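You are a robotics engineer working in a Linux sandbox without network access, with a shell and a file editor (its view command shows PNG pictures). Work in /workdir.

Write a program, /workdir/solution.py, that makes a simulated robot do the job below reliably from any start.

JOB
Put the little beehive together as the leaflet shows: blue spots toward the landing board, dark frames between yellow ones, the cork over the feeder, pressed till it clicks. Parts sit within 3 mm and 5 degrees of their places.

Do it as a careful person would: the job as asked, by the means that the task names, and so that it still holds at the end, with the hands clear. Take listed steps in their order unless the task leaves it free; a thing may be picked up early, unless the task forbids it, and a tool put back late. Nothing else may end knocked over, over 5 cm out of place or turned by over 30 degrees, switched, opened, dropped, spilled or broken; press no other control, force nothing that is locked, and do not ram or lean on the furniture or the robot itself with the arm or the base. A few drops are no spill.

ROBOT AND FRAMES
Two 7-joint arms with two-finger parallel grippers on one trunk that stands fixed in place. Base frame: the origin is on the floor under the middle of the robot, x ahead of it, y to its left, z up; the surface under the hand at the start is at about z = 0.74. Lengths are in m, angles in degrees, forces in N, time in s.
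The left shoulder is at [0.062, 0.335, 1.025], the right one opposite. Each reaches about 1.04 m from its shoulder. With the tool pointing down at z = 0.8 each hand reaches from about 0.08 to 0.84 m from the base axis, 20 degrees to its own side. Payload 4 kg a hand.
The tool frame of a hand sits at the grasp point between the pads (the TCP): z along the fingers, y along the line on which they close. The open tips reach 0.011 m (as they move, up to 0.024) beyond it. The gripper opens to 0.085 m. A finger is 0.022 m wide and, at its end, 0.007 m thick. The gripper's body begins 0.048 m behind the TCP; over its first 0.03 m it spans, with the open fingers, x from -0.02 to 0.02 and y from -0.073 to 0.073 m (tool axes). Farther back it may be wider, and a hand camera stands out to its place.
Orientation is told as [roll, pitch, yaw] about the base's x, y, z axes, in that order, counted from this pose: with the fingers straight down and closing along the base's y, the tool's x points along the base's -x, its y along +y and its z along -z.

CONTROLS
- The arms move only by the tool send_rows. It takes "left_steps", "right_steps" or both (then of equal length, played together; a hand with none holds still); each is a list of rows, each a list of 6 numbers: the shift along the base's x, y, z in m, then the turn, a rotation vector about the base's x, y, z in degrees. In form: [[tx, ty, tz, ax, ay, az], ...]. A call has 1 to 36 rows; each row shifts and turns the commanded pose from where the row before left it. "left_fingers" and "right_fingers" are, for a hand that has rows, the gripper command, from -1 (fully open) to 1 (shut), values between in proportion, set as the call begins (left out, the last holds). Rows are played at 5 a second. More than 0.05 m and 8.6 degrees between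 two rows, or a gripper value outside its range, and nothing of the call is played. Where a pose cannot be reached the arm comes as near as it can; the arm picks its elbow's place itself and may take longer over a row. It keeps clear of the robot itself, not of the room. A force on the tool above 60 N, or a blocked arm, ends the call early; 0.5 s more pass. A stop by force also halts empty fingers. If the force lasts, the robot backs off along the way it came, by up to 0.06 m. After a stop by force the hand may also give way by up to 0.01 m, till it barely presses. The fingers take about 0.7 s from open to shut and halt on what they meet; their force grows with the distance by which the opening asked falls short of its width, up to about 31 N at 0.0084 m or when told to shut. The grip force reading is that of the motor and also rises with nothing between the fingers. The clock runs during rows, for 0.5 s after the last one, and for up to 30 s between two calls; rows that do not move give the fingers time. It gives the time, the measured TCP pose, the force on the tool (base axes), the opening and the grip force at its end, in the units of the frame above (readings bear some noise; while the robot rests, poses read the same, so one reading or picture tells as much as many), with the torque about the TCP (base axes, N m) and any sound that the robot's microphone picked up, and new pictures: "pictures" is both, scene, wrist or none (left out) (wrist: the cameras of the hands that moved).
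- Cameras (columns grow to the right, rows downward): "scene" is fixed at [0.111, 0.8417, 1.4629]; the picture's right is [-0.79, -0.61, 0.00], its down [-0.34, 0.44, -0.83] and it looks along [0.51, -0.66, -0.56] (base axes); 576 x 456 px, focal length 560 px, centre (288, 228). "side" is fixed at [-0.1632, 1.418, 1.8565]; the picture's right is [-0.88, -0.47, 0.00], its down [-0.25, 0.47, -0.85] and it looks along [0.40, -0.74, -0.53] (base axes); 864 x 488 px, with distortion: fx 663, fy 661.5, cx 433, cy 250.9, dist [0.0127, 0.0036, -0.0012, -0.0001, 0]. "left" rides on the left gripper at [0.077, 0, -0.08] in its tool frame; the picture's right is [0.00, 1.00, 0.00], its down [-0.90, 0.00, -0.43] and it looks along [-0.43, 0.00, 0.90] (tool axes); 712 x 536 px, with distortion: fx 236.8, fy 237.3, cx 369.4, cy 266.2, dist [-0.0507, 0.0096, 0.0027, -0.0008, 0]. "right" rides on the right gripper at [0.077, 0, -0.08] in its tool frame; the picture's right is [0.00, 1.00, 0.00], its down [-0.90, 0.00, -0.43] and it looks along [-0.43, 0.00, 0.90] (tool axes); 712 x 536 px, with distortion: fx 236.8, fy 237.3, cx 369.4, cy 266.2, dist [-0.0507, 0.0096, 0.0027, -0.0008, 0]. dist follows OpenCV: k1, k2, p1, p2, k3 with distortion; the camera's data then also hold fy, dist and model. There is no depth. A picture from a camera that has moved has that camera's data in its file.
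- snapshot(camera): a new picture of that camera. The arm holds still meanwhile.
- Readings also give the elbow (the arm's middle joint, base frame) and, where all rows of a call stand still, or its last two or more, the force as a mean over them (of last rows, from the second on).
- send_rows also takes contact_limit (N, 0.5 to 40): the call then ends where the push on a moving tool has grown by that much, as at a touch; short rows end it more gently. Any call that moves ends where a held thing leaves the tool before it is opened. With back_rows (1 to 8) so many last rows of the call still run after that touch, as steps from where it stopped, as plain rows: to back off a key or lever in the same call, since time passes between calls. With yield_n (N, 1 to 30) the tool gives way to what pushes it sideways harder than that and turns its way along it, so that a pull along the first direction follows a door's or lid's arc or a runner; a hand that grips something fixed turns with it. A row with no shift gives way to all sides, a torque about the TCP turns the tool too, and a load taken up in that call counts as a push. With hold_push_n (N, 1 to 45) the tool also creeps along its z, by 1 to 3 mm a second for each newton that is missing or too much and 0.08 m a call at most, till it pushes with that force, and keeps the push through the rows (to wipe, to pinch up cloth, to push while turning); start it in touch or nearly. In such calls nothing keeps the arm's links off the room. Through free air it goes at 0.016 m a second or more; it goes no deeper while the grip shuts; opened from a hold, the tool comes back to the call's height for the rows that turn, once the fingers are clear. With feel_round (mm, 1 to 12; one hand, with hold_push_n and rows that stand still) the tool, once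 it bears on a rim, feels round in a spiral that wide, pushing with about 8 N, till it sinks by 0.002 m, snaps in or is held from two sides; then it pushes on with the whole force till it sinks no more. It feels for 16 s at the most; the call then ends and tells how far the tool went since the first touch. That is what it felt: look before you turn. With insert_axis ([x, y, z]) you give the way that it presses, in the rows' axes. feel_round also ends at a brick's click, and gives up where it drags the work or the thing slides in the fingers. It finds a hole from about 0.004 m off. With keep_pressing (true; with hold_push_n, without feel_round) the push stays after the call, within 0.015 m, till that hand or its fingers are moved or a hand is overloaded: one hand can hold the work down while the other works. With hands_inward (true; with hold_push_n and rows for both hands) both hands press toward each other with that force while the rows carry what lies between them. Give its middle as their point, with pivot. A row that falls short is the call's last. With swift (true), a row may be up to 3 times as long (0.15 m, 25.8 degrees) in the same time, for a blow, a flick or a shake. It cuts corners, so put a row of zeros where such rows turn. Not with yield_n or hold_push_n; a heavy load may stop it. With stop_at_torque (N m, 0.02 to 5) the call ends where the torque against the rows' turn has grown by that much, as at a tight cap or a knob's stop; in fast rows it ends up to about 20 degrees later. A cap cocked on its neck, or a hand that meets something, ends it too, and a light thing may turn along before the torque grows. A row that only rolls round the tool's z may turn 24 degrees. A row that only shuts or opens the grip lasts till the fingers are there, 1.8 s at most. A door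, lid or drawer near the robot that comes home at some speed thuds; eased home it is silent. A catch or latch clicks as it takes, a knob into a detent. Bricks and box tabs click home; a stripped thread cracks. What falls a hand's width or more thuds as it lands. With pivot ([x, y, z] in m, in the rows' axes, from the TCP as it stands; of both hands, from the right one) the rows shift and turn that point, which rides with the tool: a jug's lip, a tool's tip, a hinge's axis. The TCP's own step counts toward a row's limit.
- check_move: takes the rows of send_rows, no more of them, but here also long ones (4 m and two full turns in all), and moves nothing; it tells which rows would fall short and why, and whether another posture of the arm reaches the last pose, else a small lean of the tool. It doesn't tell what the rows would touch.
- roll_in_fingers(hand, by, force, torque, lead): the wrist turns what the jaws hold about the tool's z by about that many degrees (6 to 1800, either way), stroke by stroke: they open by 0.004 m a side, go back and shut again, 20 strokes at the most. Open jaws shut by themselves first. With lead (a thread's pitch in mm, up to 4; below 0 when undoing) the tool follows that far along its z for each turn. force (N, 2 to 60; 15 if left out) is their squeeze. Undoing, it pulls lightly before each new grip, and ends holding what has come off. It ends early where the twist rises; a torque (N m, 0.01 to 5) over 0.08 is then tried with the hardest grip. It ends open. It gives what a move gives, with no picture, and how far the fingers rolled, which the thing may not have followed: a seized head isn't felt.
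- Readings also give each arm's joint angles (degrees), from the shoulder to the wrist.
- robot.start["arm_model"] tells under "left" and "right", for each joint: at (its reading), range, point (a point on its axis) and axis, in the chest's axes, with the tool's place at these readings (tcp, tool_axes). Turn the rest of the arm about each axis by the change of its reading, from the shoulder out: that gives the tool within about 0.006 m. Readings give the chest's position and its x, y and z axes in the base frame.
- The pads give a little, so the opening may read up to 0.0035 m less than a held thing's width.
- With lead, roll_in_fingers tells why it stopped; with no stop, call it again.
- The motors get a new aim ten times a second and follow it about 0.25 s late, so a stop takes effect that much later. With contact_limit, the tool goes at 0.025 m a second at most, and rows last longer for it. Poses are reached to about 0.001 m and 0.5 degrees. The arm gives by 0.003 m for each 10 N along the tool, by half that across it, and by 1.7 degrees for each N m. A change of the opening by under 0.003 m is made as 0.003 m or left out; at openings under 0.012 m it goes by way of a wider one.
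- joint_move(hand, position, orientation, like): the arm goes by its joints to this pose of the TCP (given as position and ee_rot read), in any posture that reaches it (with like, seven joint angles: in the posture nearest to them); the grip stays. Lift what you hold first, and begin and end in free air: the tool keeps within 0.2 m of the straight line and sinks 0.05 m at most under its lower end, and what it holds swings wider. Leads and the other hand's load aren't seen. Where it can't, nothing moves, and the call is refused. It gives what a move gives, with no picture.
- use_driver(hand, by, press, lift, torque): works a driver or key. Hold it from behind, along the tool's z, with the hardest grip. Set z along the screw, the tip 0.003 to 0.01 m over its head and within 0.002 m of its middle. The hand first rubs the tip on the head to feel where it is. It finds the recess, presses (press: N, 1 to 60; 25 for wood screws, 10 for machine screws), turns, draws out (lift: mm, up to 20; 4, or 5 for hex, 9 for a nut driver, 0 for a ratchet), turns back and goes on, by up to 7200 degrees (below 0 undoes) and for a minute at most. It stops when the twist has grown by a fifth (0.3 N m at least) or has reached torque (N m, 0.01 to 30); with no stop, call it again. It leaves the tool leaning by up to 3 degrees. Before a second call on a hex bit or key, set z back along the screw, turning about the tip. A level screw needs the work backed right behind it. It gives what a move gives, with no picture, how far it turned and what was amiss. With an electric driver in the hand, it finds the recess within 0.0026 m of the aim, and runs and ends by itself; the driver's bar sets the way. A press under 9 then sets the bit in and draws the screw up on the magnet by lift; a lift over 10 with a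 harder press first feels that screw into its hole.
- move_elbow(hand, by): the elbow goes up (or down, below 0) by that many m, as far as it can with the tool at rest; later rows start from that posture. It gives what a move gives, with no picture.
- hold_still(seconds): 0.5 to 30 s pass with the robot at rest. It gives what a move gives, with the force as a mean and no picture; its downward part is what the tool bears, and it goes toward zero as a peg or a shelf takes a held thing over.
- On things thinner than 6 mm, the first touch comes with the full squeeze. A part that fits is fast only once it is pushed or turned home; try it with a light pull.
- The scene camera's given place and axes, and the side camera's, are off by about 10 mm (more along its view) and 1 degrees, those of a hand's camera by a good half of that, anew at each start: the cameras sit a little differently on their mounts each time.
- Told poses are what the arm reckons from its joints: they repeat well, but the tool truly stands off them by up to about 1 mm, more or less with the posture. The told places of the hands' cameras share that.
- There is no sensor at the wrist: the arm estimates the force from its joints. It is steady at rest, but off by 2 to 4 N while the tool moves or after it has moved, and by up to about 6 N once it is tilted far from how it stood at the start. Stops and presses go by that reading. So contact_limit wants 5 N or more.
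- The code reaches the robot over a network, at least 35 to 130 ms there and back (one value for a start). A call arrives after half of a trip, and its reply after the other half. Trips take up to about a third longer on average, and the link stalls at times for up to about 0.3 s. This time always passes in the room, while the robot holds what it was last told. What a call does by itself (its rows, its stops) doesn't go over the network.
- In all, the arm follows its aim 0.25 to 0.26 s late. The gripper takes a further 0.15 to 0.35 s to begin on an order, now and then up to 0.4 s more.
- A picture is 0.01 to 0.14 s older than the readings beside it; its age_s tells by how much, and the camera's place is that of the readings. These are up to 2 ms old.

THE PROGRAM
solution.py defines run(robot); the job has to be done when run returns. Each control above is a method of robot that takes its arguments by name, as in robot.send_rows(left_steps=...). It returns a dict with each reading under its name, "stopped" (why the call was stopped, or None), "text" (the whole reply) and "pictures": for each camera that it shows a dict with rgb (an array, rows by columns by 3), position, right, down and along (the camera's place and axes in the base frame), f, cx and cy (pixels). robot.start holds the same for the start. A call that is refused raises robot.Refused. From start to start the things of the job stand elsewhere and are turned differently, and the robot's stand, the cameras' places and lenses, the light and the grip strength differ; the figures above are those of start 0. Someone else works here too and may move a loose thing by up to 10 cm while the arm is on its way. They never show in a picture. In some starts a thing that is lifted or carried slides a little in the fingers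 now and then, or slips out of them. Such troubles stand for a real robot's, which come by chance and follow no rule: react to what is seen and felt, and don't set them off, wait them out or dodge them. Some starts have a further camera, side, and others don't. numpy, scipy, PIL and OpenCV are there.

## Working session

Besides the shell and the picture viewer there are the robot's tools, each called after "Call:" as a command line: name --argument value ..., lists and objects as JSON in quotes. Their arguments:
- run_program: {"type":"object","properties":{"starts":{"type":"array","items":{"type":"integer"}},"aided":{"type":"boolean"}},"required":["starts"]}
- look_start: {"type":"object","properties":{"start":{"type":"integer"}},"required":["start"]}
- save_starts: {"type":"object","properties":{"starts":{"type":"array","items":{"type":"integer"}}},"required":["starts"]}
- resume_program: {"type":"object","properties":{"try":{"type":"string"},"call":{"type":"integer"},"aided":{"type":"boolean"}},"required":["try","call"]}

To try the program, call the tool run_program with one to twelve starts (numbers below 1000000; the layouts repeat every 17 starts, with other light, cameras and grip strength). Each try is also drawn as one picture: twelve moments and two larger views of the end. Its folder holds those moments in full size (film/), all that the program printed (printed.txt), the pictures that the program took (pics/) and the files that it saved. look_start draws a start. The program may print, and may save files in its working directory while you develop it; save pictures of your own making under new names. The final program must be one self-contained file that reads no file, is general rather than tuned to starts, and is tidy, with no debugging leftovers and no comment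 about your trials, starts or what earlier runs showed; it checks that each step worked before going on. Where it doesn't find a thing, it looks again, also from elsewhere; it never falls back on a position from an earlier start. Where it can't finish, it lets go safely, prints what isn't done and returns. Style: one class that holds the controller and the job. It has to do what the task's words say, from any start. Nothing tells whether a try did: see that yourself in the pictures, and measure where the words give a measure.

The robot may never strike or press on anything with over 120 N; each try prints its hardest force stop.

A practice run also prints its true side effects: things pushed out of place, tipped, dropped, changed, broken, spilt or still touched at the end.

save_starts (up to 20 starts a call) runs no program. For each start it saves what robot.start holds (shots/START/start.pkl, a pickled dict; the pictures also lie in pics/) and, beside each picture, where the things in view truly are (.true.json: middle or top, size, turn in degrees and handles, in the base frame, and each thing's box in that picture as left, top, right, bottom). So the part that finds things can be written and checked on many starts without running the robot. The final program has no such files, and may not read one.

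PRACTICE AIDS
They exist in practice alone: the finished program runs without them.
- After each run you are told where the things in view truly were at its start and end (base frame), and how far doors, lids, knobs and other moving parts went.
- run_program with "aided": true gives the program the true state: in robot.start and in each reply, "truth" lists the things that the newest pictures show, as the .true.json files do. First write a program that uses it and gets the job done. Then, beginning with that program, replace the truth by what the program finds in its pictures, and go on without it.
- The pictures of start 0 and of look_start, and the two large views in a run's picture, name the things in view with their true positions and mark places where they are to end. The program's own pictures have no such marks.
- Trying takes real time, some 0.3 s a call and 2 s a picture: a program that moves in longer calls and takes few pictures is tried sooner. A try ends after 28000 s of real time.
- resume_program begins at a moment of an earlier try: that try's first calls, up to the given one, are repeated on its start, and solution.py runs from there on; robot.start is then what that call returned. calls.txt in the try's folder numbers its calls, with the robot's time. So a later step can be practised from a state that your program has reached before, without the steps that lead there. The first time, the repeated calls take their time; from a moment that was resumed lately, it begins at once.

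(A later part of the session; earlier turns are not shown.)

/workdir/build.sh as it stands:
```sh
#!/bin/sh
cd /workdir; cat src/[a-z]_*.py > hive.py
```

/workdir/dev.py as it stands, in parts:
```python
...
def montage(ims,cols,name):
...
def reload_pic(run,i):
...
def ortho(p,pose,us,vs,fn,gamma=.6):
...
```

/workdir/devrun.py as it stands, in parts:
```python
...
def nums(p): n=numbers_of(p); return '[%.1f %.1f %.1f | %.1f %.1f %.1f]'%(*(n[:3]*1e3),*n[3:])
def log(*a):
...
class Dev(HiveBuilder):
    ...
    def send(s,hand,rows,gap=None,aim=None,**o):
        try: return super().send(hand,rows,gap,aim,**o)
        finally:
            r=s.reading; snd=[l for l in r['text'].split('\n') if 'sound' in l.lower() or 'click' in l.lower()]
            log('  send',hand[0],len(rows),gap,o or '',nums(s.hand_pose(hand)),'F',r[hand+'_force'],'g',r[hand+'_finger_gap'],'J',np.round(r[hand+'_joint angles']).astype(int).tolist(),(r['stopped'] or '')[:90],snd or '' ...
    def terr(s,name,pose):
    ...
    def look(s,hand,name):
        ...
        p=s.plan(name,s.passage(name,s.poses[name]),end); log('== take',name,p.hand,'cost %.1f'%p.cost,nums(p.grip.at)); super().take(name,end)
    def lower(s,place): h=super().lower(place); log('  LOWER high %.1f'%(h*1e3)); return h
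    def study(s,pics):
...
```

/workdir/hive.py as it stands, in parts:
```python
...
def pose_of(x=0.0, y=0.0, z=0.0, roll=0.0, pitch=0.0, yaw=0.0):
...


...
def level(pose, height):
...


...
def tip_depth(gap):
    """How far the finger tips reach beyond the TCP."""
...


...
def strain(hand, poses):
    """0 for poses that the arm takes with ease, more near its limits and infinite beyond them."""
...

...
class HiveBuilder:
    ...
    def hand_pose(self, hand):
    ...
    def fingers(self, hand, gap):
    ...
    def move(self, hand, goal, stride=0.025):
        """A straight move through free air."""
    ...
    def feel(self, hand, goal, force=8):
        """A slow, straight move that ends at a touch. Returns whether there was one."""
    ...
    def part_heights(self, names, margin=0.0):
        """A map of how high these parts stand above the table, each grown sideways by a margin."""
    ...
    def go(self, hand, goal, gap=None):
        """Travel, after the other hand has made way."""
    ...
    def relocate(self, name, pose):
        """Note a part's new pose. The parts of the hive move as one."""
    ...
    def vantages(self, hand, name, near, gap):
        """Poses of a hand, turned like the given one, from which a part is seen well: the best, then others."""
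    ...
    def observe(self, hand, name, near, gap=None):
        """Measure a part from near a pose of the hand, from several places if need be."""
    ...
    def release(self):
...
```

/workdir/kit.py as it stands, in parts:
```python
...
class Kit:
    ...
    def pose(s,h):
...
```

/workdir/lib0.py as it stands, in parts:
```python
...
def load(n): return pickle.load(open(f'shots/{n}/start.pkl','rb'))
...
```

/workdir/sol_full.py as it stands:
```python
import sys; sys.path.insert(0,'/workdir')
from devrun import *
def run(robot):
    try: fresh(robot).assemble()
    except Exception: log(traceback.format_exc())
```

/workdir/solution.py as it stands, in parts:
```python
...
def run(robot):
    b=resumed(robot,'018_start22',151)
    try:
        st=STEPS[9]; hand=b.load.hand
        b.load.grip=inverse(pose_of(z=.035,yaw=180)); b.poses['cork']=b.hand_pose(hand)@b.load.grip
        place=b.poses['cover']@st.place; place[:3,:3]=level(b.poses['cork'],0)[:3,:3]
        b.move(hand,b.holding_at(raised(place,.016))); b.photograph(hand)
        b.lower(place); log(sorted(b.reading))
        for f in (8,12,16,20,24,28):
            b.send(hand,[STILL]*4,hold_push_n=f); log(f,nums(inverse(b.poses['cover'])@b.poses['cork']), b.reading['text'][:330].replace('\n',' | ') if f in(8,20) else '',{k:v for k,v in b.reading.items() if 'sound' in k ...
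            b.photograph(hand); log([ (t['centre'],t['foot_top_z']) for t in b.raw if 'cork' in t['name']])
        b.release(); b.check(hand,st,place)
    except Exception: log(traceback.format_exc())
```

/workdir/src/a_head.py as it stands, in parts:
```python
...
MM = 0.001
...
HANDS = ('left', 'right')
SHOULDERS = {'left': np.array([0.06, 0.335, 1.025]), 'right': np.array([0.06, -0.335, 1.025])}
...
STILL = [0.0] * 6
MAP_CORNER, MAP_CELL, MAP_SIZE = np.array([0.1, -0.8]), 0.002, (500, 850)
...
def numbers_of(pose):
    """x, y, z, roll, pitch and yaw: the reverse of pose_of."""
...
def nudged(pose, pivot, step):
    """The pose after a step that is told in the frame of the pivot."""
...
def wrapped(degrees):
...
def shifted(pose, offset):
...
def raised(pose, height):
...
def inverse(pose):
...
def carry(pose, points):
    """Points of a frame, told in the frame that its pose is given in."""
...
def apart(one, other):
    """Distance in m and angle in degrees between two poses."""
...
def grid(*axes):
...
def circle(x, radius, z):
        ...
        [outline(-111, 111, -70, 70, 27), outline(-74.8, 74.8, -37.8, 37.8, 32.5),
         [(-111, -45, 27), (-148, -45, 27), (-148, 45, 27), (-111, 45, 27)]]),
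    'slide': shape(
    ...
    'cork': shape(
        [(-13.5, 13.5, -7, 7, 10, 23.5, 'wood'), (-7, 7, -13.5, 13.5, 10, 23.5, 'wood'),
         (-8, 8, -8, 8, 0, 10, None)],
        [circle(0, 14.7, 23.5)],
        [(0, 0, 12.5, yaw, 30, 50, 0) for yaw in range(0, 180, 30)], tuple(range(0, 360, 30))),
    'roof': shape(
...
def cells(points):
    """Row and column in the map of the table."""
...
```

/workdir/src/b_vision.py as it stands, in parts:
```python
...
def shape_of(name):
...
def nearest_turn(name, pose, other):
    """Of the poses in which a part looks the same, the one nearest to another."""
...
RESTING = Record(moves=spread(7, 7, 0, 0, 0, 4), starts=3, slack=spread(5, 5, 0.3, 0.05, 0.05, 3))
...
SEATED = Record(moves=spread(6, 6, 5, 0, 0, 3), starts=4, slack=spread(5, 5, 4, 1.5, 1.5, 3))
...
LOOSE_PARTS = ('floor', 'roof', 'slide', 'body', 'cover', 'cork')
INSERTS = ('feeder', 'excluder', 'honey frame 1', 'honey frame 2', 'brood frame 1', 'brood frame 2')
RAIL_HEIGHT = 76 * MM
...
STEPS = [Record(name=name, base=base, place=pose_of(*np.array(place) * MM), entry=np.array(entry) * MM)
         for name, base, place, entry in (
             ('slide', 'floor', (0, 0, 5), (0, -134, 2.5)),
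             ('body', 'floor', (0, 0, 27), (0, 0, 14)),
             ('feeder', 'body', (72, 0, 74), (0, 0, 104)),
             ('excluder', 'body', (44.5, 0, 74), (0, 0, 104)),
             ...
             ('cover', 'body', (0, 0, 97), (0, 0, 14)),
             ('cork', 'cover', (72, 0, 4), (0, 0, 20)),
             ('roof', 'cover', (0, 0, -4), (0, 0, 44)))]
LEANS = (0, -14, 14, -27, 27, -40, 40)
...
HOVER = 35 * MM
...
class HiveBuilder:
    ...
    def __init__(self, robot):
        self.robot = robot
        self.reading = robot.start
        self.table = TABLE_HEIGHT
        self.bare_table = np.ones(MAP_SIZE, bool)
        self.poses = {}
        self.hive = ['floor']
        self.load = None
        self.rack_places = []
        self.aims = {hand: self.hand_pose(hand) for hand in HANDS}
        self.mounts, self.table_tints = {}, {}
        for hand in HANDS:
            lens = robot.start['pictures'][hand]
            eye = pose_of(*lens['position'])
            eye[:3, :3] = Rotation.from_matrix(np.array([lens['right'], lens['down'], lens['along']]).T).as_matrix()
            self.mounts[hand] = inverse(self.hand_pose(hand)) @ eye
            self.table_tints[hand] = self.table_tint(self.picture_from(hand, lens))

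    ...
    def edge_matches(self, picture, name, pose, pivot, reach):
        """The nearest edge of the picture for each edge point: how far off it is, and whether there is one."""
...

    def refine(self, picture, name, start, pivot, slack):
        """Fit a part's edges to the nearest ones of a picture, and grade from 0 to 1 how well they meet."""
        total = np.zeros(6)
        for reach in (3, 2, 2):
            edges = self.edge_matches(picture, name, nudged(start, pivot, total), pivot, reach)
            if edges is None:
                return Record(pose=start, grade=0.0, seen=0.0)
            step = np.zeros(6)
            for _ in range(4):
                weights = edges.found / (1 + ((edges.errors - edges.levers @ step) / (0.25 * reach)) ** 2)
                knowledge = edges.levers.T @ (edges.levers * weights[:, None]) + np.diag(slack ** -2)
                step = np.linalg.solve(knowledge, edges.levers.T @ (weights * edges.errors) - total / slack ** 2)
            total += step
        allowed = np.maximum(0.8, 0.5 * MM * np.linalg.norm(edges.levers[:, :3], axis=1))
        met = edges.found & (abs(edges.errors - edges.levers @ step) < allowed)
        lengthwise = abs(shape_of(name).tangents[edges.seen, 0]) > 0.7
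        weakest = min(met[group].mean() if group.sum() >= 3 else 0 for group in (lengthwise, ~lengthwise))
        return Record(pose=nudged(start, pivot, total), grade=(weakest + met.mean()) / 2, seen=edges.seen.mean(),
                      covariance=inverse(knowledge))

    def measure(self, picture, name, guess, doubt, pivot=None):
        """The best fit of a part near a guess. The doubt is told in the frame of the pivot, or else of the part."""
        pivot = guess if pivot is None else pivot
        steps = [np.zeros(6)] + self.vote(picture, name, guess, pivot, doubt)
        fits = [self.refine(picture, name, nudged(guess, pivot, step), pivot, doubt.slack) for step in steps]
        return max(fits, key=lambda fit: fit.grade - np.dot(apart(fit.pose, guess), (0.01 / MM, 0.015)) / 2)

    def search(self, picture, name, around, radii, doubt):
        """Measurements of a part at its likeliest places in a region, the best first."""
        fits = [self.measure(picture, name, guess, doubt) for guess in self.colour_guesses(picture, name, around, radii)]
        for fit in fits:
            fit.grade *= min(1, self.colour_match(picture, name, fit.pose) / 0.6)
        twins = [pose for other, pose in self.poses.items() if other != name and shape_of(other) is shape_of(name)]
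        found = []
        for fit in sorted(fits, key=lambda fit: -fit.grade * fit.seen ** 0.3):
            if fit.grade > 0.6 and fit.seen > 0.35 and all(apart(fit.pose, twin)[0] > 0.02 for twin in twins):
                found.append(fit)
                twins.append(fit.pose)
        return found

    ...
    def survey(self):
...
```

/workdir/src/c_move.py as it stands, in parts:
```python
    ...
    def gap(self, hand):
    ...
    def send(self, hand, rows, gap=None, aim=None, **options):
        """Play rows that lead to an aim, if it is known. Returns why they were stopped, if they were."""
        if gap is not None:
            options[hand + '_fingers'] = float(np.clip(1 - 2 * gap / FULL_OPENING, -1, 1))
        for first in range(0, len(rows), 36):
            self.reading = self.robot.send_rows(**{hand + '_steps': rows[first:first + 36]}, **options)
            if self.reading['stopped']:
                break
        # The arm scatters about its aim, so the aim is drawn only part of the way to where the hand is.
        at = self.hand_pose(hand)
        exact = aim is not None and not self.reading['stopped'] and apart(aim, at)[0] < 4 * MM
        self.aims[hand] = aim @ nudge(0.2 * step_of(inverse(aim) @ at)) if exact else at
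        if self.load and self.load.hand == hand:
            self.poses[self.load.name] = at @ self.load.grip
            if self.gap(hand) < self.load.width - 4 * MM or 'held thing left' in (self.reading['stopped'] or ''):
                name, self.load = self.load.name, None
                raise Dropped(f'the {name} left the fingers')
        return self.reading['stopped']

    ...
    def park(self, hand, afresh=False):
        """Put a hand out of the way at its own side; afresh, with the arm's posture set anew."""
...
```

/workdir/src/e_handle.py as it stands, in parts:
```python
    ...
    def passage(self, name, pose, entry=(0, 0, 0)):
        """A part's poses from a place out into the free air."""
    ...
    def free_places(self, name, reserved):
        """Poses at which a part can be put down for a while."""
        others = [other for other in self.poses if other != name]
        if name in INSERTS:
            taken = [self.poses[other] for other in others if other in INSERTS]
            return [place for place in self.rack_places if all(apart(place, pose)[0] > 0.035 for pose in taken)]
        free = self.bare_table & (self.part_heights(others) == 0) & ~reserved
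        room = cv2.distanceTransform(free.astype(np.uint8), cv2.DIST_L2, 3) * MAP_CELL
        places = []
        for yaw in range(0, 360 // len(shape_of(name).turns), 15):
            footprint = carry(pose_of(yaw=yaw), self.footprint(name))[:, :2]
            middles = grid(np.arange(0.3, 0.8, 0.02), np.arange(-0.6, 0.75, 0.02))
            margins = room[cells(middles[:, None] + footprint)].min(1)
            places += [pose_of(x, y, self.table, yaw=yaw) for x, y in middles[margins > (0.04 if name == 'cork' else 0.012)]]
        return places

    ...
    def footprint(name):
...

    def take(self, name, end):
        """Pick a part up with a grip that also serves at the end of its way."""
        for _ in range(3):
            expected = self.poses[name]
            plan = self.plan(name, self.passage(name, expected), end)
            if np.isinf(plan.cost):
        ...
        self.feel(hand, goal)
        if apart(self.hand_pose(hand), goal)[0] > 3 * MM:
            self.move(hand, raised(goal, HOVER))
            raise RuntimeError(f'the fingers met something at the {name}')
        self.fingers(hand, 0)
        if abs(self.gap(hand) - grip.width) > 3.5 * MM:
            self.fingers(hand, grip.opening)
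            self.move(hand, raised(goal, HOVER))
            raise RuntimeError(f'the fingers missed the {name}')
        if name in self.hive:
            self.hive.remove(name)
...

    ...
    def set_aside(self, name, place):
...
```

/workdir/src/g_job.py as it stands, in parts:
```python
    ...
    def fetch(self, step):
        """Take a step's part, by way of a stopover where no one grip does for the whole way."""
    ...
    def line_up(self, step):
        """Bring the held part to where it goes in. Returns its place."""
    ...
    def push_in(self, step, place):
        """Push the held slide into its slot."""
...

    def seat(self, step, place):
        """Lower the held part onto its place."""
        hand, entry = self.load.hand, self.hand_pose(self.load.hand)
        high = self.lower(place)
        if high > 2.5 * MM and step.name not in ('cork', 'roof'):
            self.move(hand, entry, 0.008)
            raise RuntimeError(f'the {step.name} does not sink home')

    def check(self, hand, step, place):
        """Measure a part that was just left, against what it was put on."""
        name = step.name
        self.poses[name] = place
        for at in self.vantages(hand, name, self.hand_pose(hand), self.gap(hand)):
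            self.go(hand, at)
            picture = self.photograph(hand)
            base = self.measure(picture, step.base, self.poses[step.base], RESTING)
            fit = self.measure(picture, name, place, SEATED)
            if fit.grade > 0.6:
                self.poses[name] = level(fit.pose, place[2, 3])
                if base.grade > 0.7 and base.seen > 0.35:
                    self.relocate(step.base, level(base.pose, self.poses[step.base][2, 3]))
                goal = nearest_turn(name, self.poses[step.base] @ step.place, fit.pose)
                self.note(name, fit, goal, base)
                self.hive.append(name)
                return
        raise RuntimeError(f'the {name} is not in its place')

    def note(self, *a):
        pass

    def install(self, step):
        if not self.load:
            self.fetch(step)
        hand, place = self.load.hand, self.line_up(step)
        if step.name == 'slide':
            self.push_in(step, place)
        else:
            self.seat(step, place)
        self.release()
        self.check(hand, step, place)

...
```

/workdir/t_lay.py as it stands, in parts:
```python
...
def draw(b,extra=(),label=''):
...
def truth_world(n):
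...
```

View /workdir/pics/v.png

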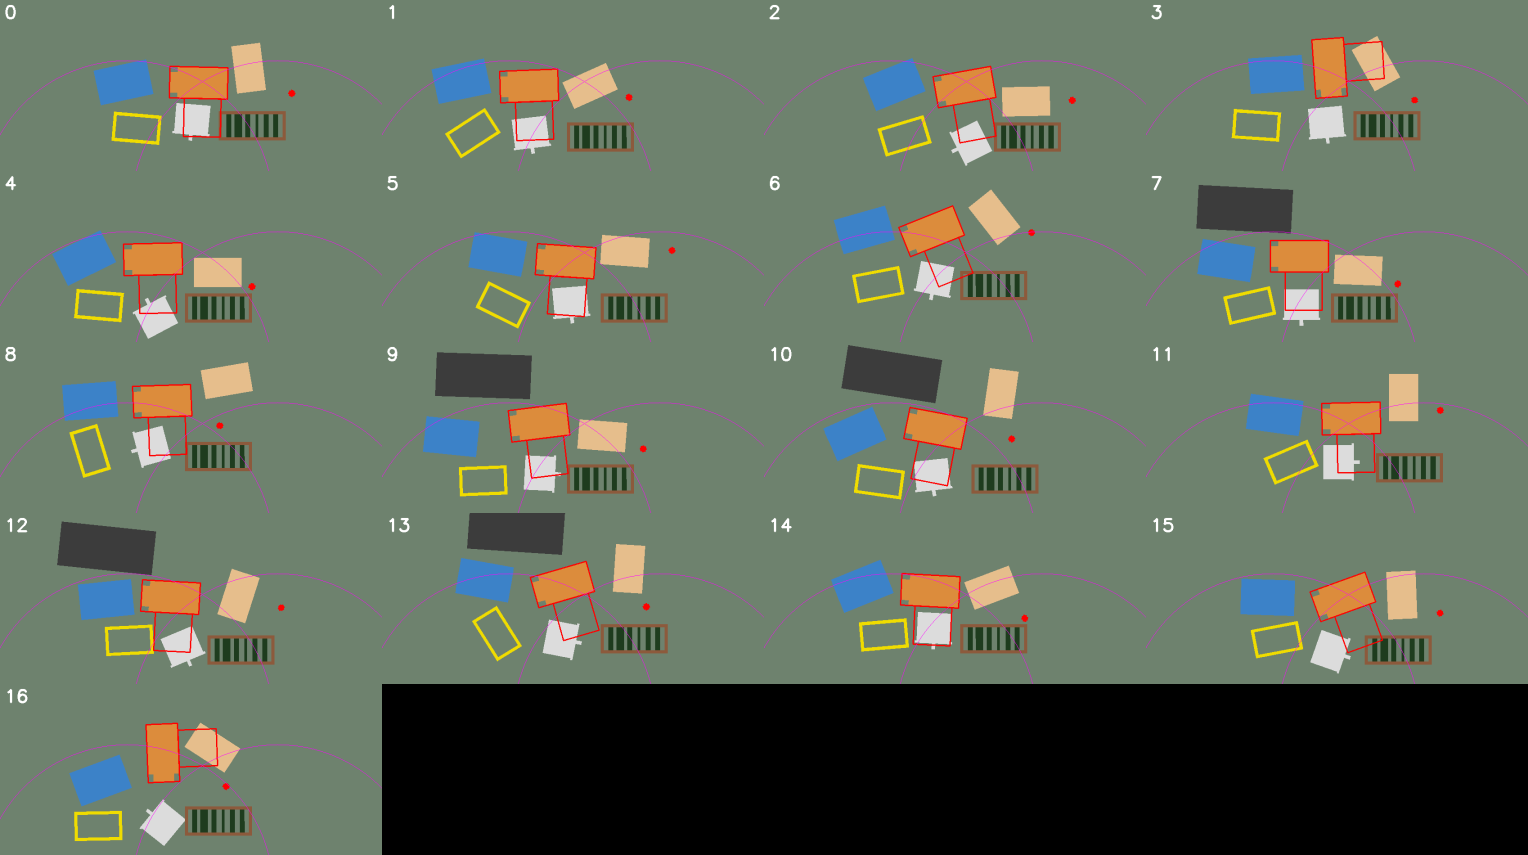

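```bash
cd /workdir && grep -n -B3 -A14 "def drag" runs/009_start1/solution.py runs/008_start7/solution.py | cut -d- -f3- | cut -c1-220 | head -60; cat > t9.py <<'EOF'
from t_v import *
ims=[]
for run,i in (('018_start22',44),('018_start22',45),('019_start22',47),('018_start22',43)):
    b,p,T=reload_pic(run,i); P=T['cork']
    d=p.eye[:3,3]-P[:3,3]; P=pose_of(*P[:3,3],yaw=np.degrees(np.arctan2(d[1],d[0])))
    us=np.linspace(-100,100,400); vs=np.linspace(30,-4,340)
    im=ortho(p,P,us,vs,lambda U,V:(15*np.cos(np.radians(U)),15*np.sin(np.radians(U)),V),gamma=1)
    for z in (0,5,10,15,20,25): cv2.line(im,(0,(30-z)*10),(30,(30-z)*10),(0,0,255)); cv2.putText(im,str(z),(32,(30-z)*10+4),0,.4,(0,0,255))
    ims.append(im)
montage(ims,4,'pics/v.png')
EOF
python t9.py
```

```text
(no output)
```

View /workdir/pics/v.png

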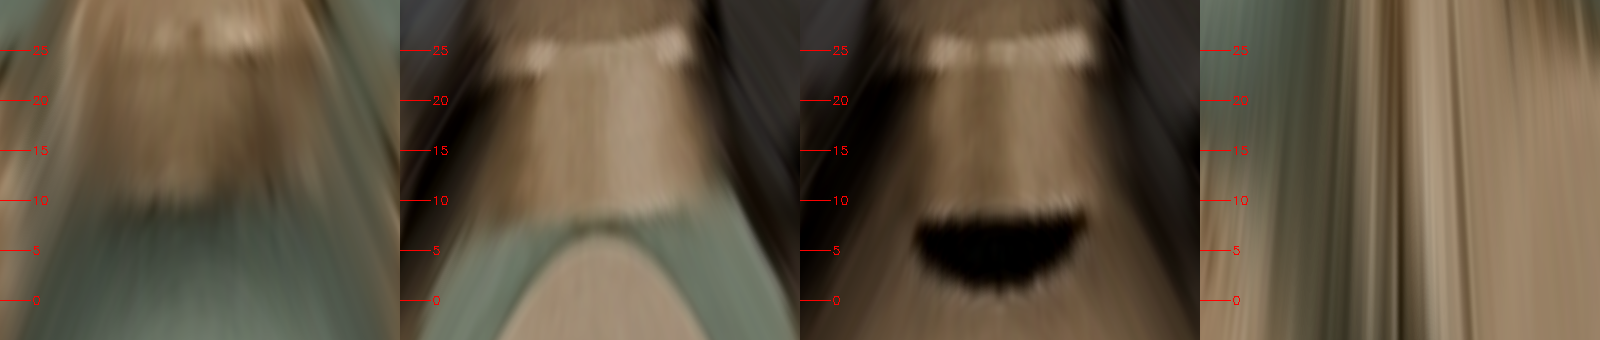

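```bash
cd /workdir && grep -l hold_push runs/*/solution.py; grep -n -B6 -A8 "hold_push" runs/009_start1/solution.py | cut -c1-240 | head -50
```

```text
runs/006_start2/solution.py
runs/007_start2/solution.py
runs/009_start1/solution.py
runs/018_start22/solution.py
runs/019_start22/solution.py
12-    for N,r,per,turn,fing in [(10,0,8,30,1),(10,.008,8,-30,1),(10,.014,8,30,1),(20,.014,8,-30,1),(6,.014,8,30,1),(10,.014,12,-30,1),(10,.014,8,30,.3),(10,.014,8,-30,-.3),(10,0,8,30,-.3),(10,0,8,-30,-1)]:
13-        k.goy(h,[f[0],f[1],0.81],f[2]+270-turn/2,left_fingers=fing)
14-        k.goy(h,[f[0],f[1],0.77],f[2]+270-turn/2,contact_limit=6)
15-        n=32; t=np.arange(n+1); a=2*np.pi*t/per; env=np.minimum(1,np.minimum(t,n-t)/3)
16-        P=np.c_[r*env*np.cos(a),r*env*np.sin(a)]; D=np.diff(P,axis=0)
17-        p0=np.r_[k.last['left_position'][:2],k.last['left_ee_rot'][2]]; t0=k.last['t']
18:        k.send(h,Z*3+[[d[0],d[1],0,0,0,turn/n] for d in D.tolist()],hold_push_n=N)
19-        g=fl(); p1=np.r_[k.last['left_position'][:2],k.last['left_ee_rot'][2]]
20-        print('RES',N,r,per,turn,fing,'hand',((p1-p0)*[1e3,1e3,1]).round(0),'floor',((g-f)*[1e3,1e3,1]).round(0),k.last['left_position'][2],k.last['left_force'],k.last['left_torque'],k.last['left_finger_gap'],k.last['stopped'],round(k.la
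21-        k.send(h,[[0,0,0.01,0,0,0]]*3); k.yaw[h]=k.last['left_ee_rot'][2]%360
```

```bash
cd /workdir && python - <<'EOF'
import re
def sub(f,a,b,n=1):
    s=open(f).read(); assert s.count(a)>=1,(f,a); open(f,'w').write(s.replace(a,b) if n==0 else s.replace(a,b,n))
h='src/a_head.py'; v='src/b_vision.py'
sub(h,"""        [(-13.5, 13.5, -7, 7, 10, 23.5, 'wood'), (-7, 7, -13.5, 13.5, 10, 23.5, 'wood'),
         (-8, 8, -8, 8, 0, 10, None)],
        [circle(0, 14.7, 23.5)],
        [(0, 0, 12.5, yaw,""","""        [(-13.5, 13.5, -7, 7, 8, 23.3, 'wood'), (-7, 7, -13.5, 13.5, 8, 23.3, 'wood'),
         (-10.5, 10.5, -10.5, 10.5, 8, 23.3, None), (-8, 8, -8, 8, 0, 8, None)],
        [circle(0, 14.8, 23.2), circle(0, 14.9, 8.3)],
        [(0, 0, 11, yaw,""")
sub(h,"""[(-111, -45, 27), (-148, -45, 27), (-148, 45, 27), (-111, 45, 27)]]),""","""[(-111, -45, 27), (-148, -45, 27), (-148, 45, 27), (-111, 45, 27)]],
        [(-5, 0, 33.5, yaw, 30, 30, 0) for yaw in (0, 90)]),""")
sub(v,"('cork', 'cover', (72, 0, 4), (0, 0, 20))","('cork', 'cover', (72, 0, 6.3), (0, 0, 18))")
sub(v,"('roof', 'cover', (0, 0, -4), (0, 0, 44))","('roof', 'cover', (0, 0, -2), (0, 0, 42))")
s=open(v).read()
a=s.index("    def refine("); b=s.index("    def measure(")
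s=s[:a]+'''    def refine(self, pictures, name, start, pivot, slack):
        """Fit a part's edges to the nearest ones of some pictures, and grade from 0 to 1 how well they meet."""
        total = np.zeros(6)
        for reach in (3, 2, 2):
            views = [self.edge_matches(picture, name, nudged(start, pivot, total), pivot, reach) for picture in pictures]
            if not any(views):
                return Record(pose=start, grade=0.0, seen=0.0)
            seen, found, errors, levers = (np.concatenate([getattr(view, key) for view in views if view])
                                           for key in ('seen', 'found', 'errors', 'levers'))
            step = np.zeros(6)
            for _ in range(4):
                weights = found / (1 + ((errors - levers @ step) / (0.25 * reach)) ** 2)
                knowledge = levers.T @ (levers * weights[:, None]) + np.diag(slack ** -2)
                step = np.linalg.solve(knowledge, levers.T @ (weights * errors) - total / slack ** 2)
            total += step
        met = found & (abs(errors - levers @ step) < np.maximum(0.8, 0.5 * MM * np.linalg.norm(levers[:, :3], axis=1)))
        lengthwise = np.resize(abs(shape_of(name).tangents[:, 0]) > 0.7, len(seen))[seen]
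        weakest = min(met[group].mean() if group.sum() >= 3 else 0 for group in (lengthwise, ~lengthwise))
        return Record(pose=nudged(start, pivot, total), grade=(weakest + met.mean()) / 2, seen=seen.mean(),
                      covariance=inverse(knowledge))

'''+s[b:]
s=s.replace("self.refine(picture, name, nudged(guess","self.refine([picture], name, nudged(guess")
open(v,'w').write(s)

e='src/e_handle.py'
s=open(e).read()
a=s.index("    def take("); b=s.index("        if apart(self.hand_pose(hand), goal)[0] > 3 * MM:")
s=s[:a]+'''    def reach_for(self, name, end):
        """Bring the open fingers down onto a part, for a grip that also serves at the end of its way."""
        for _ in range(3):
            expected = self.poses[name]
            plan = self.plan(name, self.passage(name, expected), end)
            if np.isinf(plan.cost):
                raise RuntimeError(f'there is no grip for the {name}')
            hand, grip = plan.hand, plan.grip
            self.observe(hand, name, raised(expected @ grip.at, HOVER), grip.opening)
            hover = raised(self.poses[name] @ grip.at, HOVER)
            if apart(expected, self.poses[name])[0] < 0.012 and apart(self.hand_pose(hand), hover)[0] > 0.012:
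                self.go(hand, hover)
                self.look(hand, name)
            if apart(expected, self.poses[name])[0] < 0.012:
                break
        else:
            raise RuntimeError(f'the {name} does not stay put')
        goal = self.poses[name] @ grip.at
        self.move(hand, raised(goal, HOVER - 0.01), 0.012)
        self.feel(hand, goal)
'''+s[b:]
s=s.replace("""            raise RuntimeError(f'the fingers met something at the {name}')
        self.fingers(hand, 0)
""","""            raise RuntimeError(f'the fingers met something at the {name}')
        return hand, grip

    def take(self, name, end):
        hand, grip = self.reach_for(name, end)
        self.fingers(hand, 0)
""").replace("""            self.fingers(hand, grip.opening)
            self.move(hand, raised(goal, HOVER))""","""            self.fingers(hand, grip.opening)
            self.move(hand, raised(self.hand_pose(hand), HOVER))""")
s=s.replace("(0.04 if name == 'cork' else 0.012)","(0.045 if name == 'cork' else 0.025)")
open(e,'w').write(s)
EOF
cat > src/f_room.py <<'EOF'

    # Making room

    def distances(self, taken):
        """A map of how far it is to the nearest of the marked cells."""
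        return cv2.distanceTransform((~taken).astype(np.uint8), cv2.DIST_L2, 5) * MAP_CELL

    def best_site(self):
        """Where to build: the floor's pose, the parts that are in the way, and the ground that it takes."""
        floor = self.poses['floor']
        moves = grid(*[np.arange(-8, 9) * 0.015] * 2, (0, -10, 10, -20, 20, -28, 28, -45, 45))
        stays = ~moves.any(1)

        def placed(points, share):
            turns = np.exp(1j * np.radians(numbers_of(floor)[5] + share * moves[:, 2:]))
            flat = (floor[:2, 3] + share * moves[:, :2]) @ [[1], [1j]] + turns * (points[:, :2] @ [1, 1j])
            return np.dstack([flat.real, flat.imag])

        sweep = cells(np.hstack([placed(self.footprint('floor'), share) for share in (0.35, 0.7, 1)]))
        runway = cells(placed(self.footprint('slide') + STEPS[0].entry, 1))
        margins = np.where(stays, 5 * MM, 16 * MM)

        def blocked(taken, by_slide=False):
            distances = self.distances(taken)
            now = distances[cells(carry(floor, self.footprint('floor')))].min()
            swept = ~stays & (distances[sweep].min(1) < np.minimum(margins, max(now - 3 * MM, MM)))
            return swept if by_slide else swept | (distances[runway].min(1) < margins)

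        blockers = {name: blocked(self.part_heights([name]) > 0, name == 'slide') for name in LOOSE_PARTS[1:]}
        ends = placed(np.array([(-0.075, 0), (0.075, 0)]), 1)
        reach = np.min([np.linalg.norm(ends - SHOULDERS[hand][:2], axis=2) for hand in HANDS], axis=0).max(1)
        costs = (2 * ~stays + np.hypot(*moves[:, :2].T) / 0.04 + abs(moves[:, 2]) / 12 + 3 * sum(blockers.values())
                 + (np.maximum(reach - 0.62, 0) / 0.025) ** 2)
        costs[blocked(~self.bare_table | (self.part_heights(['rack']) > 0))] = np.inf
        best = costs.argmin()
        if np.isinf(costs[best]):
            raise RuntimeError('there is no room for the slide to go in')
        reserved = np.zeros(MAP_SIZE, bool)
        for rows, columns in (sweep, runway):
            reserved[rows[best], columns[best]] = True
        return Record(pose=shifted(floor @ pose_of(yaw=moves[best, 2]), [*moves[best, :2], 0]), stays=stays[best],
                      blockers=[name for name in blockers if blockers[name][best]], reserved=reserved)

    def drag_floor(self, goal):
        """Press on the floor and draw it to a pose. Small circles on the way let it follow a turn."""
        hand, grip = self.reach_for('floor', self.passage('floor', goal))
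        self.feel(hand, raised(self.hand_pose(hand), -5 * MM))
        start = self.poses['floor'] @ grip.at
        way, turn = (goal @ grip.at - start)[:2, 3], wrapped(numbers_of(goal)[5] - numbers_of(self.poses['floor'])[5])
        count = np.arange(33)
        radii = min(abs(turn), 10) * MM * np.minimum(1, np.minimum(count, count[::-1]) / 3)
        path = np.outer(count / 32, way) + radii[:, None] * np.c_[np.cos(count * np.pi / 4), np.sin(count * np.pi / 4)]
        rows = [[x, y, 0, 0, 0, 1.12 * turn / 32] for x, y in np.diff(path, axis=0).tolist()]
        self.send(hand, [STILL] * 3 + rows, hold_push_n=11)
        self.move(hand, raised(self.hand_pose(hand), HOVER), 0.012)
        self.poses['floor'] = goal
        self.observe(hand, 'floor', self.hand_pose(hand))

    def make_room(self):
        """Clear the way by which the slide comes in, and bring the floor well within reach."""
        for _ in range(8):
            site = self.best_site()
            if site.blockers:
                name = site.blockers[0]
                end = site.pose @ inverse(self.poses['floor']) @ self.passage(name, raised(self.poses['floor'], 0.12))
                stopover = self.stopover(name, end, site.reserved)
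                if np.isinf(stopover.cost):
                    raise RuntimeError(f'there is no other place for the {name}')
                self.set_aside(name, stopover.place)
            elif not site.stays:
                self.drag_floor(site.pose)
            else:
                return
EOF
./build.sh; cat > t_room.py <<'EOF'
from t_lay import *
import time
from devrun import nums
ims=[]
for n in range(17):
    b=truth_world(n); t=time.time(); s=b.best_site(); f=b.poses['floor']
    print(n,'stay' if s.stays else nums(s.pose-f+np.eye(4))[:14],round(wrapped(numbers_of(s.pose)[5]-numbers_of(f)[5])),s.blockers,'%.1fs'%(time.time()-t))
    ims.append(draw(b,[(s.pose,(0,0,255))],str(n)))
montage(ims,4,'pics/v.png')
EOF
python t_room.py
```

```text
0 [0.0 30.0 0.0  0 [] 0.2s
1 stay 0 [] 0.2s
2 [0.0 0.0 0.0 | -10 [] 0.2s
3 [-120.0 15.0 0 0 ['slide', 'cover'] 0.2s
4 stay 0 [] 0.2s
5 stay 0 [] 0.2s
6 [-60.0 0.0 0.0 -28 [] 0.2s
7 stay 0 [] 0.2s
8 [-75.0 30.0 0. 0 ['slide'] 0.2s
9 [0.0 30.0 0.0  0 [] 0.2s
10 stay 0 [] 0.2s
11 stay 0 [] 0.2s
12 [0.0 -15.0 0.0 0 [] 0.2s
13 [-60.0 45.0 0. 0 [] 0.2s
14 stay 0 [] 0.2s
15 [0.0 0.0 0.0 | -28 [] 0.3s
16 [-60.0 45.0 0. 0 ['cover'] 0.2s
```

```bash
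cd /workdir && python - <<'EOF'
def sub(f,a,b,n=1):
    s=open(f).read(); assert s.count(a)>=1,(f,a); open(f,'w').write(s.replace(a,b,n))
g='src/g_job.py'
s=open(g).read()
a=s.index("    def seat("); 
s=s[:a]+'''    def seat(self, step, place):
        """Lower the held part onto its place."""
        hand, entry = self.load.hand, self.hand_pose(self.load.hand)
        if self.lower(place) > 3.5 * MM:
            self.move(hand, entry, 0.008)
            raise RuntimeError(f'the {step.name} does not sink home')

    def press(self, hand, place):
        """Press the cork with shut fingers until it clicks."""
        top = level(self.hand_pose(hand), 0)
        top[:3, 3] = carry(place, np.array([0, 0, shape_of('cork').boxes[:, 2].max() + tip_depth(0)]))
        self.move(hand, raised(top, 0.02), 0.012)
        self.fingers(hand, 0)
        self.feel(hand, raised(top, -2 * MM))
        for force in (26, 34, 42):
            if 'snap' not in self.heard:
                self.send(hand, [STILL] * 7, hold_push_n=force)
        self.move(hand, raised(top, HOVER), 0.012)
        if 'snap' not in self.heard:
            raise RuntimeError('the cork does not click')

    def check(self, hand, step, place):
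        """Measure a part that was just left, from two sides, against what it was put on."""
        name, pictures = step.name, []
        self.poses[name] = place
        for at in self.vantages(hand, name, self.hand_pose(hand), self.gap(hand)):
            self.go(hand, at)
            pictures.append(self.photograph(hand))
            if len(pictures) < 2:
                continue
            base = self.compare(pictures, step.base, RESTING)
            fit = self.compare(pictures, name, SEATED)
            base_seen = base.grade > 0.7 and base.seen > 0.3
            if base_seen:
                self.relocate(step.base, level(base.pose, self.poses[step.base][2, 3]))
            goal = nearest_turn(name, self.poses[step.base] @ step.place, fit.pose)
            self.note(name, fit, goal, base)
            distance, angle = apart(goal, fit.pose)
            if fit.grade > 0.6 and distance < (3 if base_seen else 4) * MM and (angle < 4 or name == 'cork'):
                self.poses[name] = level(fit.pose, goal[2, 3])
                self.hive.append(name)
                return
        raise RuntimeError(f'the {name} is not in its place')

    def note(self, *a):
        pass

    def install(self, step):
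        if not self.load:
            if step.name == 'slide':
                self.make_room()
            self.fetch(step)
        hand, place = self.load.hand, self.line_up(step)
        if step.name == 'slide':
            self.push_in(step, place)
        else:
            self.heard = ''
            self.seat(step, place)
        self.release()
        self.poses[step.name] = place
        if step.name == 'cork':
            self.press(hand, place)
        self.check(hand, step, place)

    def attempt(self, step):
        for _ in range(3):
            try:
                return self.install(step)
            except Dropped as trouble:
                print(trouble)
                self.poses[step.name] = level(self.poses[step.name], self.table + RAIL_HEIGHT * (step.name in INSERTS))
        raise RuntimeError('too many tries')

    def assemble(self):
        self.survey()
        for step in STEPS:
            self.attempt(step)
        for hand in HANDS:
            self.park(hand)
'''
open(g,'w').write(s)
sub('src/b_vision.py',"        self.load = None\n","        self.load = None\n        self.heard = ''\n")
sub('src/c_move.py',"            if self.reading['stopped']:\n                break","            self.heard += str(self.reading.get('heard', ''))\n            if self.reading['stopped']:\n                break")
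sub('src/b_vision.py',"    def search(",'''    def compare(self, pictures, name, doubt):
        """The fit of a part, near where it is thought to be, that suits all the pictures best."""
        starts = [self.poses[name]] + [self.measure(picture, name, self.poses[name], doubt).pose for picture in pictures]
        return max((self.refine(pictures, name, start, start, doubt.slack) for start in starts), key=lambda fit: fit.grade)

    def search(''')
sub('devrun.py',"snd=[l for l in r['text'].split('\\n') if 'sound' in l.lower() or 'click' in l.lower()]","snd=r.get('heard')")
sub('devrun.py',"    def lower(s,place)","    def best_site(s):\n        r=super().best_site(); log('SITE',nums(r.pose),r.stays,r.blockers); return r\n    def lower(s,place)")
EOF
./build.sh
cat > t_fake.py <<'EOF'
from t_lay import *
import time,sys,traceback
from devrun import nums
class Fake(HiveBuilder):
    dist=0; calls=0; worst=0; verbose=False
    def __init__(s,b):
        s.__dict__.update(b.__dict__); s.reading=dict(s.reading); s.events=[]
        for h in HANDS: s.setp(h,pose_of(0.36,(1 if h=='left' else -1)*0.56,1.1,yaw=180+(1 if h=='left' else -1)*37))
    def setp(s,h,P):
        n=numbers_of(P); s.reading[h+'_position']=n[:3]; s.reading[h+'_ee_rot']=n[3:]; s.aims[h]=P
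    def send(s,hand,rows,gap=None,aim=None,**o):
        s.calls+=1; s.dist+=len(rows)*.2+.5
        if gap is not None: s.reading[hand+'_finger_gap']=gap if gap>0 else getattr(s,'w',0)
        if aim is not None:
            s.setp(hand,aim); st=strain(hand,aim)[0]
            if st>s.worst: s.worst=st
            if np.isinf(st): s.events.append('unreach '+hand+nums(aim))
        if s.load and s.load.hand==hand: s.poses[s.load.name]=s.hand_pose(hand)@s.load.grip
        s.heard='snap'
    def reach_for(s,name,end):
        h,g=super().reach_for(name,end); s.w=g.width; s.events.append('%s:%s%d'%(name[:2],h[0],abs(numbers_of(g.at)[4]))); return h,g
    def photograph(s,hand): return None
    def look(s,hand,name):
        if s.load: s.load.measured=True
        return Record(good=True)
    def compare(s,p,name,d): return Record(pose=s.poses[name],grade=1,seen=1)
def trial(b,label):
    f=Fake(b); t=time.time()
    try:
        for st in STEPS: f.install(st)
        for h in HANDS: f.park(h)
        r='ok'
    except Exception as e: r='FAIL %s at %s %s'%(e,st.name,[x.name for x in traceback.extract_tb(e.__traceback__)][2:])
    print(label,r,'t%.0f cpu%.0f worst%.1f'%(f.dist,time.time()-t,f.worst),' '.join(f.events),flush=True); return f
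if __name__=='__main__':
    for n in map(int,sys.argv[1:]):
        b=truth_world(n); b.bare_table[:]=False; b.bare_table[cells(np.array([.25,0]))[0]:cells(np.array([.9,0]))[0],cells(np.array([0,-.62]))[1]:cells(np.array([0,.75]))[1]]=True
        trial(b,n)
EOF
(python t_fake.py 0 1 2 3 4 5 6 7 8 > o1.txt &  python t_fake.py 9 10 11 12 13 14 15 16 > o2.txt; wait); cat o1.txt o2.txt
```

```text
0 ok t364 cpu29 worst3.6 fl:l0 sl:r0 bo:r14 fe:r0 ex:r0 ho:l0 ho:r0 br:l0 br:r0 co:r0 co:r0 ro:l0
1 ok t326 cpu32 worst1.8 sl:r14 bo:l0 fe:l0 ex:l0 ho:l0 ho:l0 br:l0 br:l0 co:l0 co:l14 ro:l0
2 ok t368 cpu29 worst0.9 fl:l0 sl:r0 bo:r0 fe:r0 ex:r0 ho:l0 ho:r0 br:l0 br:r0 co:r0 co:r0 ro:l0
3 ok t417 cpu36 worstinf sl:r0 co:r0 fl:l0 sl:r0 bo:l0 fe:l0 ex:l0 ho:l0 ho:l14 br:l0 br:r13 co:r14 co:r27 unreach right[647.3 104.3 937.2 | 0.0 0.0 94.0] unreach right[647.3 104.3 937.2 | 0.0 0.0 94.0] unreach right[647.3 104.3 915.2 | 0.0 0.0 94.0] unreach right[647.3 104.3 952.2 | 0.0 0.0 94.0] ro:l0
4 ok t329 cpu30 worst2.9 sl:r0 bo:l0 fe:l0 ex:l0 ho:l0 ho:l0 br:l0 br:l0 co:l0 co:l0 ro:l0
5 ok t347 cpu28 worst2.3 sl:r0 bo:l0 fe:l0 ex:r0 ho:l0 ho:r0 br:l0 br:r0 co:r0 co:r0 ro:l0
6 ok t354 cpu27 worstinf fl:l0 sl:r14 bo:l0 fe:l14 ex:l0 ho:l0 ho:l0 br:l0 br:l14 co:r27 co:r13 unreach right[650.4 65.2 937.2 | 0.0 0.0 174.0] unreach right[650.4 65.2 937.2 | 0.0 0.0 174.0] unreach right[650.4 65.2 915.2 | 0.0 0.0 174.0] unreach right[650.4 65.2 952.2 | 0.0 0.0 174.0] ro:l0
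7 ok t320 cpu29 worst0.8 sl:r0 bo:l0 fe:l0 ex:l0 ho:l0 ho:l0 br:l0 br:l0 co:l0 co:l0 ro:l0
8 ok t393 cpu33 worst1.1 sl:l0 fl:l0 sl:l0 bo:l0 fe:l0 ex:l0 ho:l0 ho:l0 br:l0 br:l0 co:r14 co:l27 co:l0 ro:l0
9 ok t352 cpu32 worst4.6 fl:l0 sl:r0 bo:l0 fe:l0 ex:l0 ho:l0 ho:l0 br:l0 br:l0 co:l0 co:l14 ro:l0
10 ok t325 cpu29 worst0.5 sl:r0 bo:l0 fe:l0 ex:l0 ho:l0 ho:l0 br:l0 br:l14 co:r14 co:r0 ro:l0
11 ok t354 cpu27 worst2.0 sl:r0 bo:l13 fe:r0 ex:r0 ho:l14 ho:r0 br:l14 br:r0 co:r0 co:r0 ro:l14
12 ok t362 cpu32 worst1.7 fl:l0 sl:r0 bo:l0 fe:l0 ex:l0 ho:l0 ho:l0 br:l0 br:l14 co:l14 co:r0 ro:l0
13 ok t362 cpu30 worstinf fl:l0 sl:r0 bo:l0 fe:l0 ex:l14 ho:l0 ho:l14 br:l0 br:r27 co:r14 co:r14 unreach right[625.9 55.0 952.2 | 0.0 0.0 -104.0] ro:l0
14 ok t338 cpu27 worstinf sl:r0 bo:l0 fe:l0 ex:l0 ho:l0 ho:l0 br:l0 br:l14 co:l14 co:r13 unreach right[628.3 69.6 937.2 | 0.0 0.0 87.0] unreach right[628.3 69.6 937.2 | 0.0 0.0 87.0] unreach right[628.3 69.6 915.2 | 0.0 0.0 87.0] unreach right[628.3 69.6 952.2 | 0.0 0.0 87.0] ro:l0
15 ok t374 cpu29 worst1.6 fl:l0 sl:r0 bo:l13 fe:r0 ex:r0 ho:l0 ho:r0 br:l0 br:r0 co:r13 co:r0 ro:l0
16 ok t376 cpu34 worst2.3 co:r14 fl:l0 sl:l0 bo:l0 fe:l14 ex:l0 ho:l0 ho:l0 br:l0 br:l0 co:l14 co:l0 ro:l0
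```

```bash
cd /workdir && python - <<'EOF'
g='src/g_job.py'
s=open(g).read()
a=s.index("    def press("); b=s.index("    def check(")
s=s[:a]+'''    def press(self, place):
        """Press the cork with shut fingers until it clicks. Returns the hand that did."""
        top = carry(place, np.array([0, 0, shape_of('cork').boxes[:, 2].max()]))
        options = []
        for hand, yaw, lean in product(HANDS, range(0, 360, 30), (0, 8, 16)):
            at = pose_of(*top, 0, lean, yaw) @ pose_of(z=tip_depth(0))
            distance, angle = apart(self.hand_pose(hand), at)
            options.append((strain(hand, raised(at, HOVER))[0] + lean / 6 + 2 * distance + angle / 200, hand, at))
        _, hand, at = min(options, key=lambda option: option[0])
        self.go(hand, raised(at, HOVER), 0)
        self.feel(hand, raised(at, -2 * MM))
        for force in (26, 34, 42):
            if 'snap' not in self.heard:
                self.send(hand, [STILL] * 7, hold_push_n=force, insert_axis=[0, 0, -1])
        self.move(hand, raised(at, HOVER), 0.012)
        if 'snap' not in self.heard:
            raise RuntimeError('the cork does not click')
        return hand

'''+s[b:]
s=s.replace("            self.press(hand, place)","            hand = self.press(place)")
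open(g,'w').write(s)
EOF
./build.sh; python t_fake.py 3 6; cp sol_full.py solution.py
```

```text
3 ok t417 cpu35 worst2.2 sl:r0 co:r0 fl:l0 sl:r0 bo:l0 fe:l0 ex:l0 ho:l0 ho:l14 br:l0 br:r13 co:r14 co:r27 ro:l0
6 ok t355 cpu28 worst0.4 fl:l0 sl:r14 bo:l0 fe:l14 ex:l0 ho:l0 ho:l0 br:l0 br:l14 co:r27 co:r13 ro:l0
```

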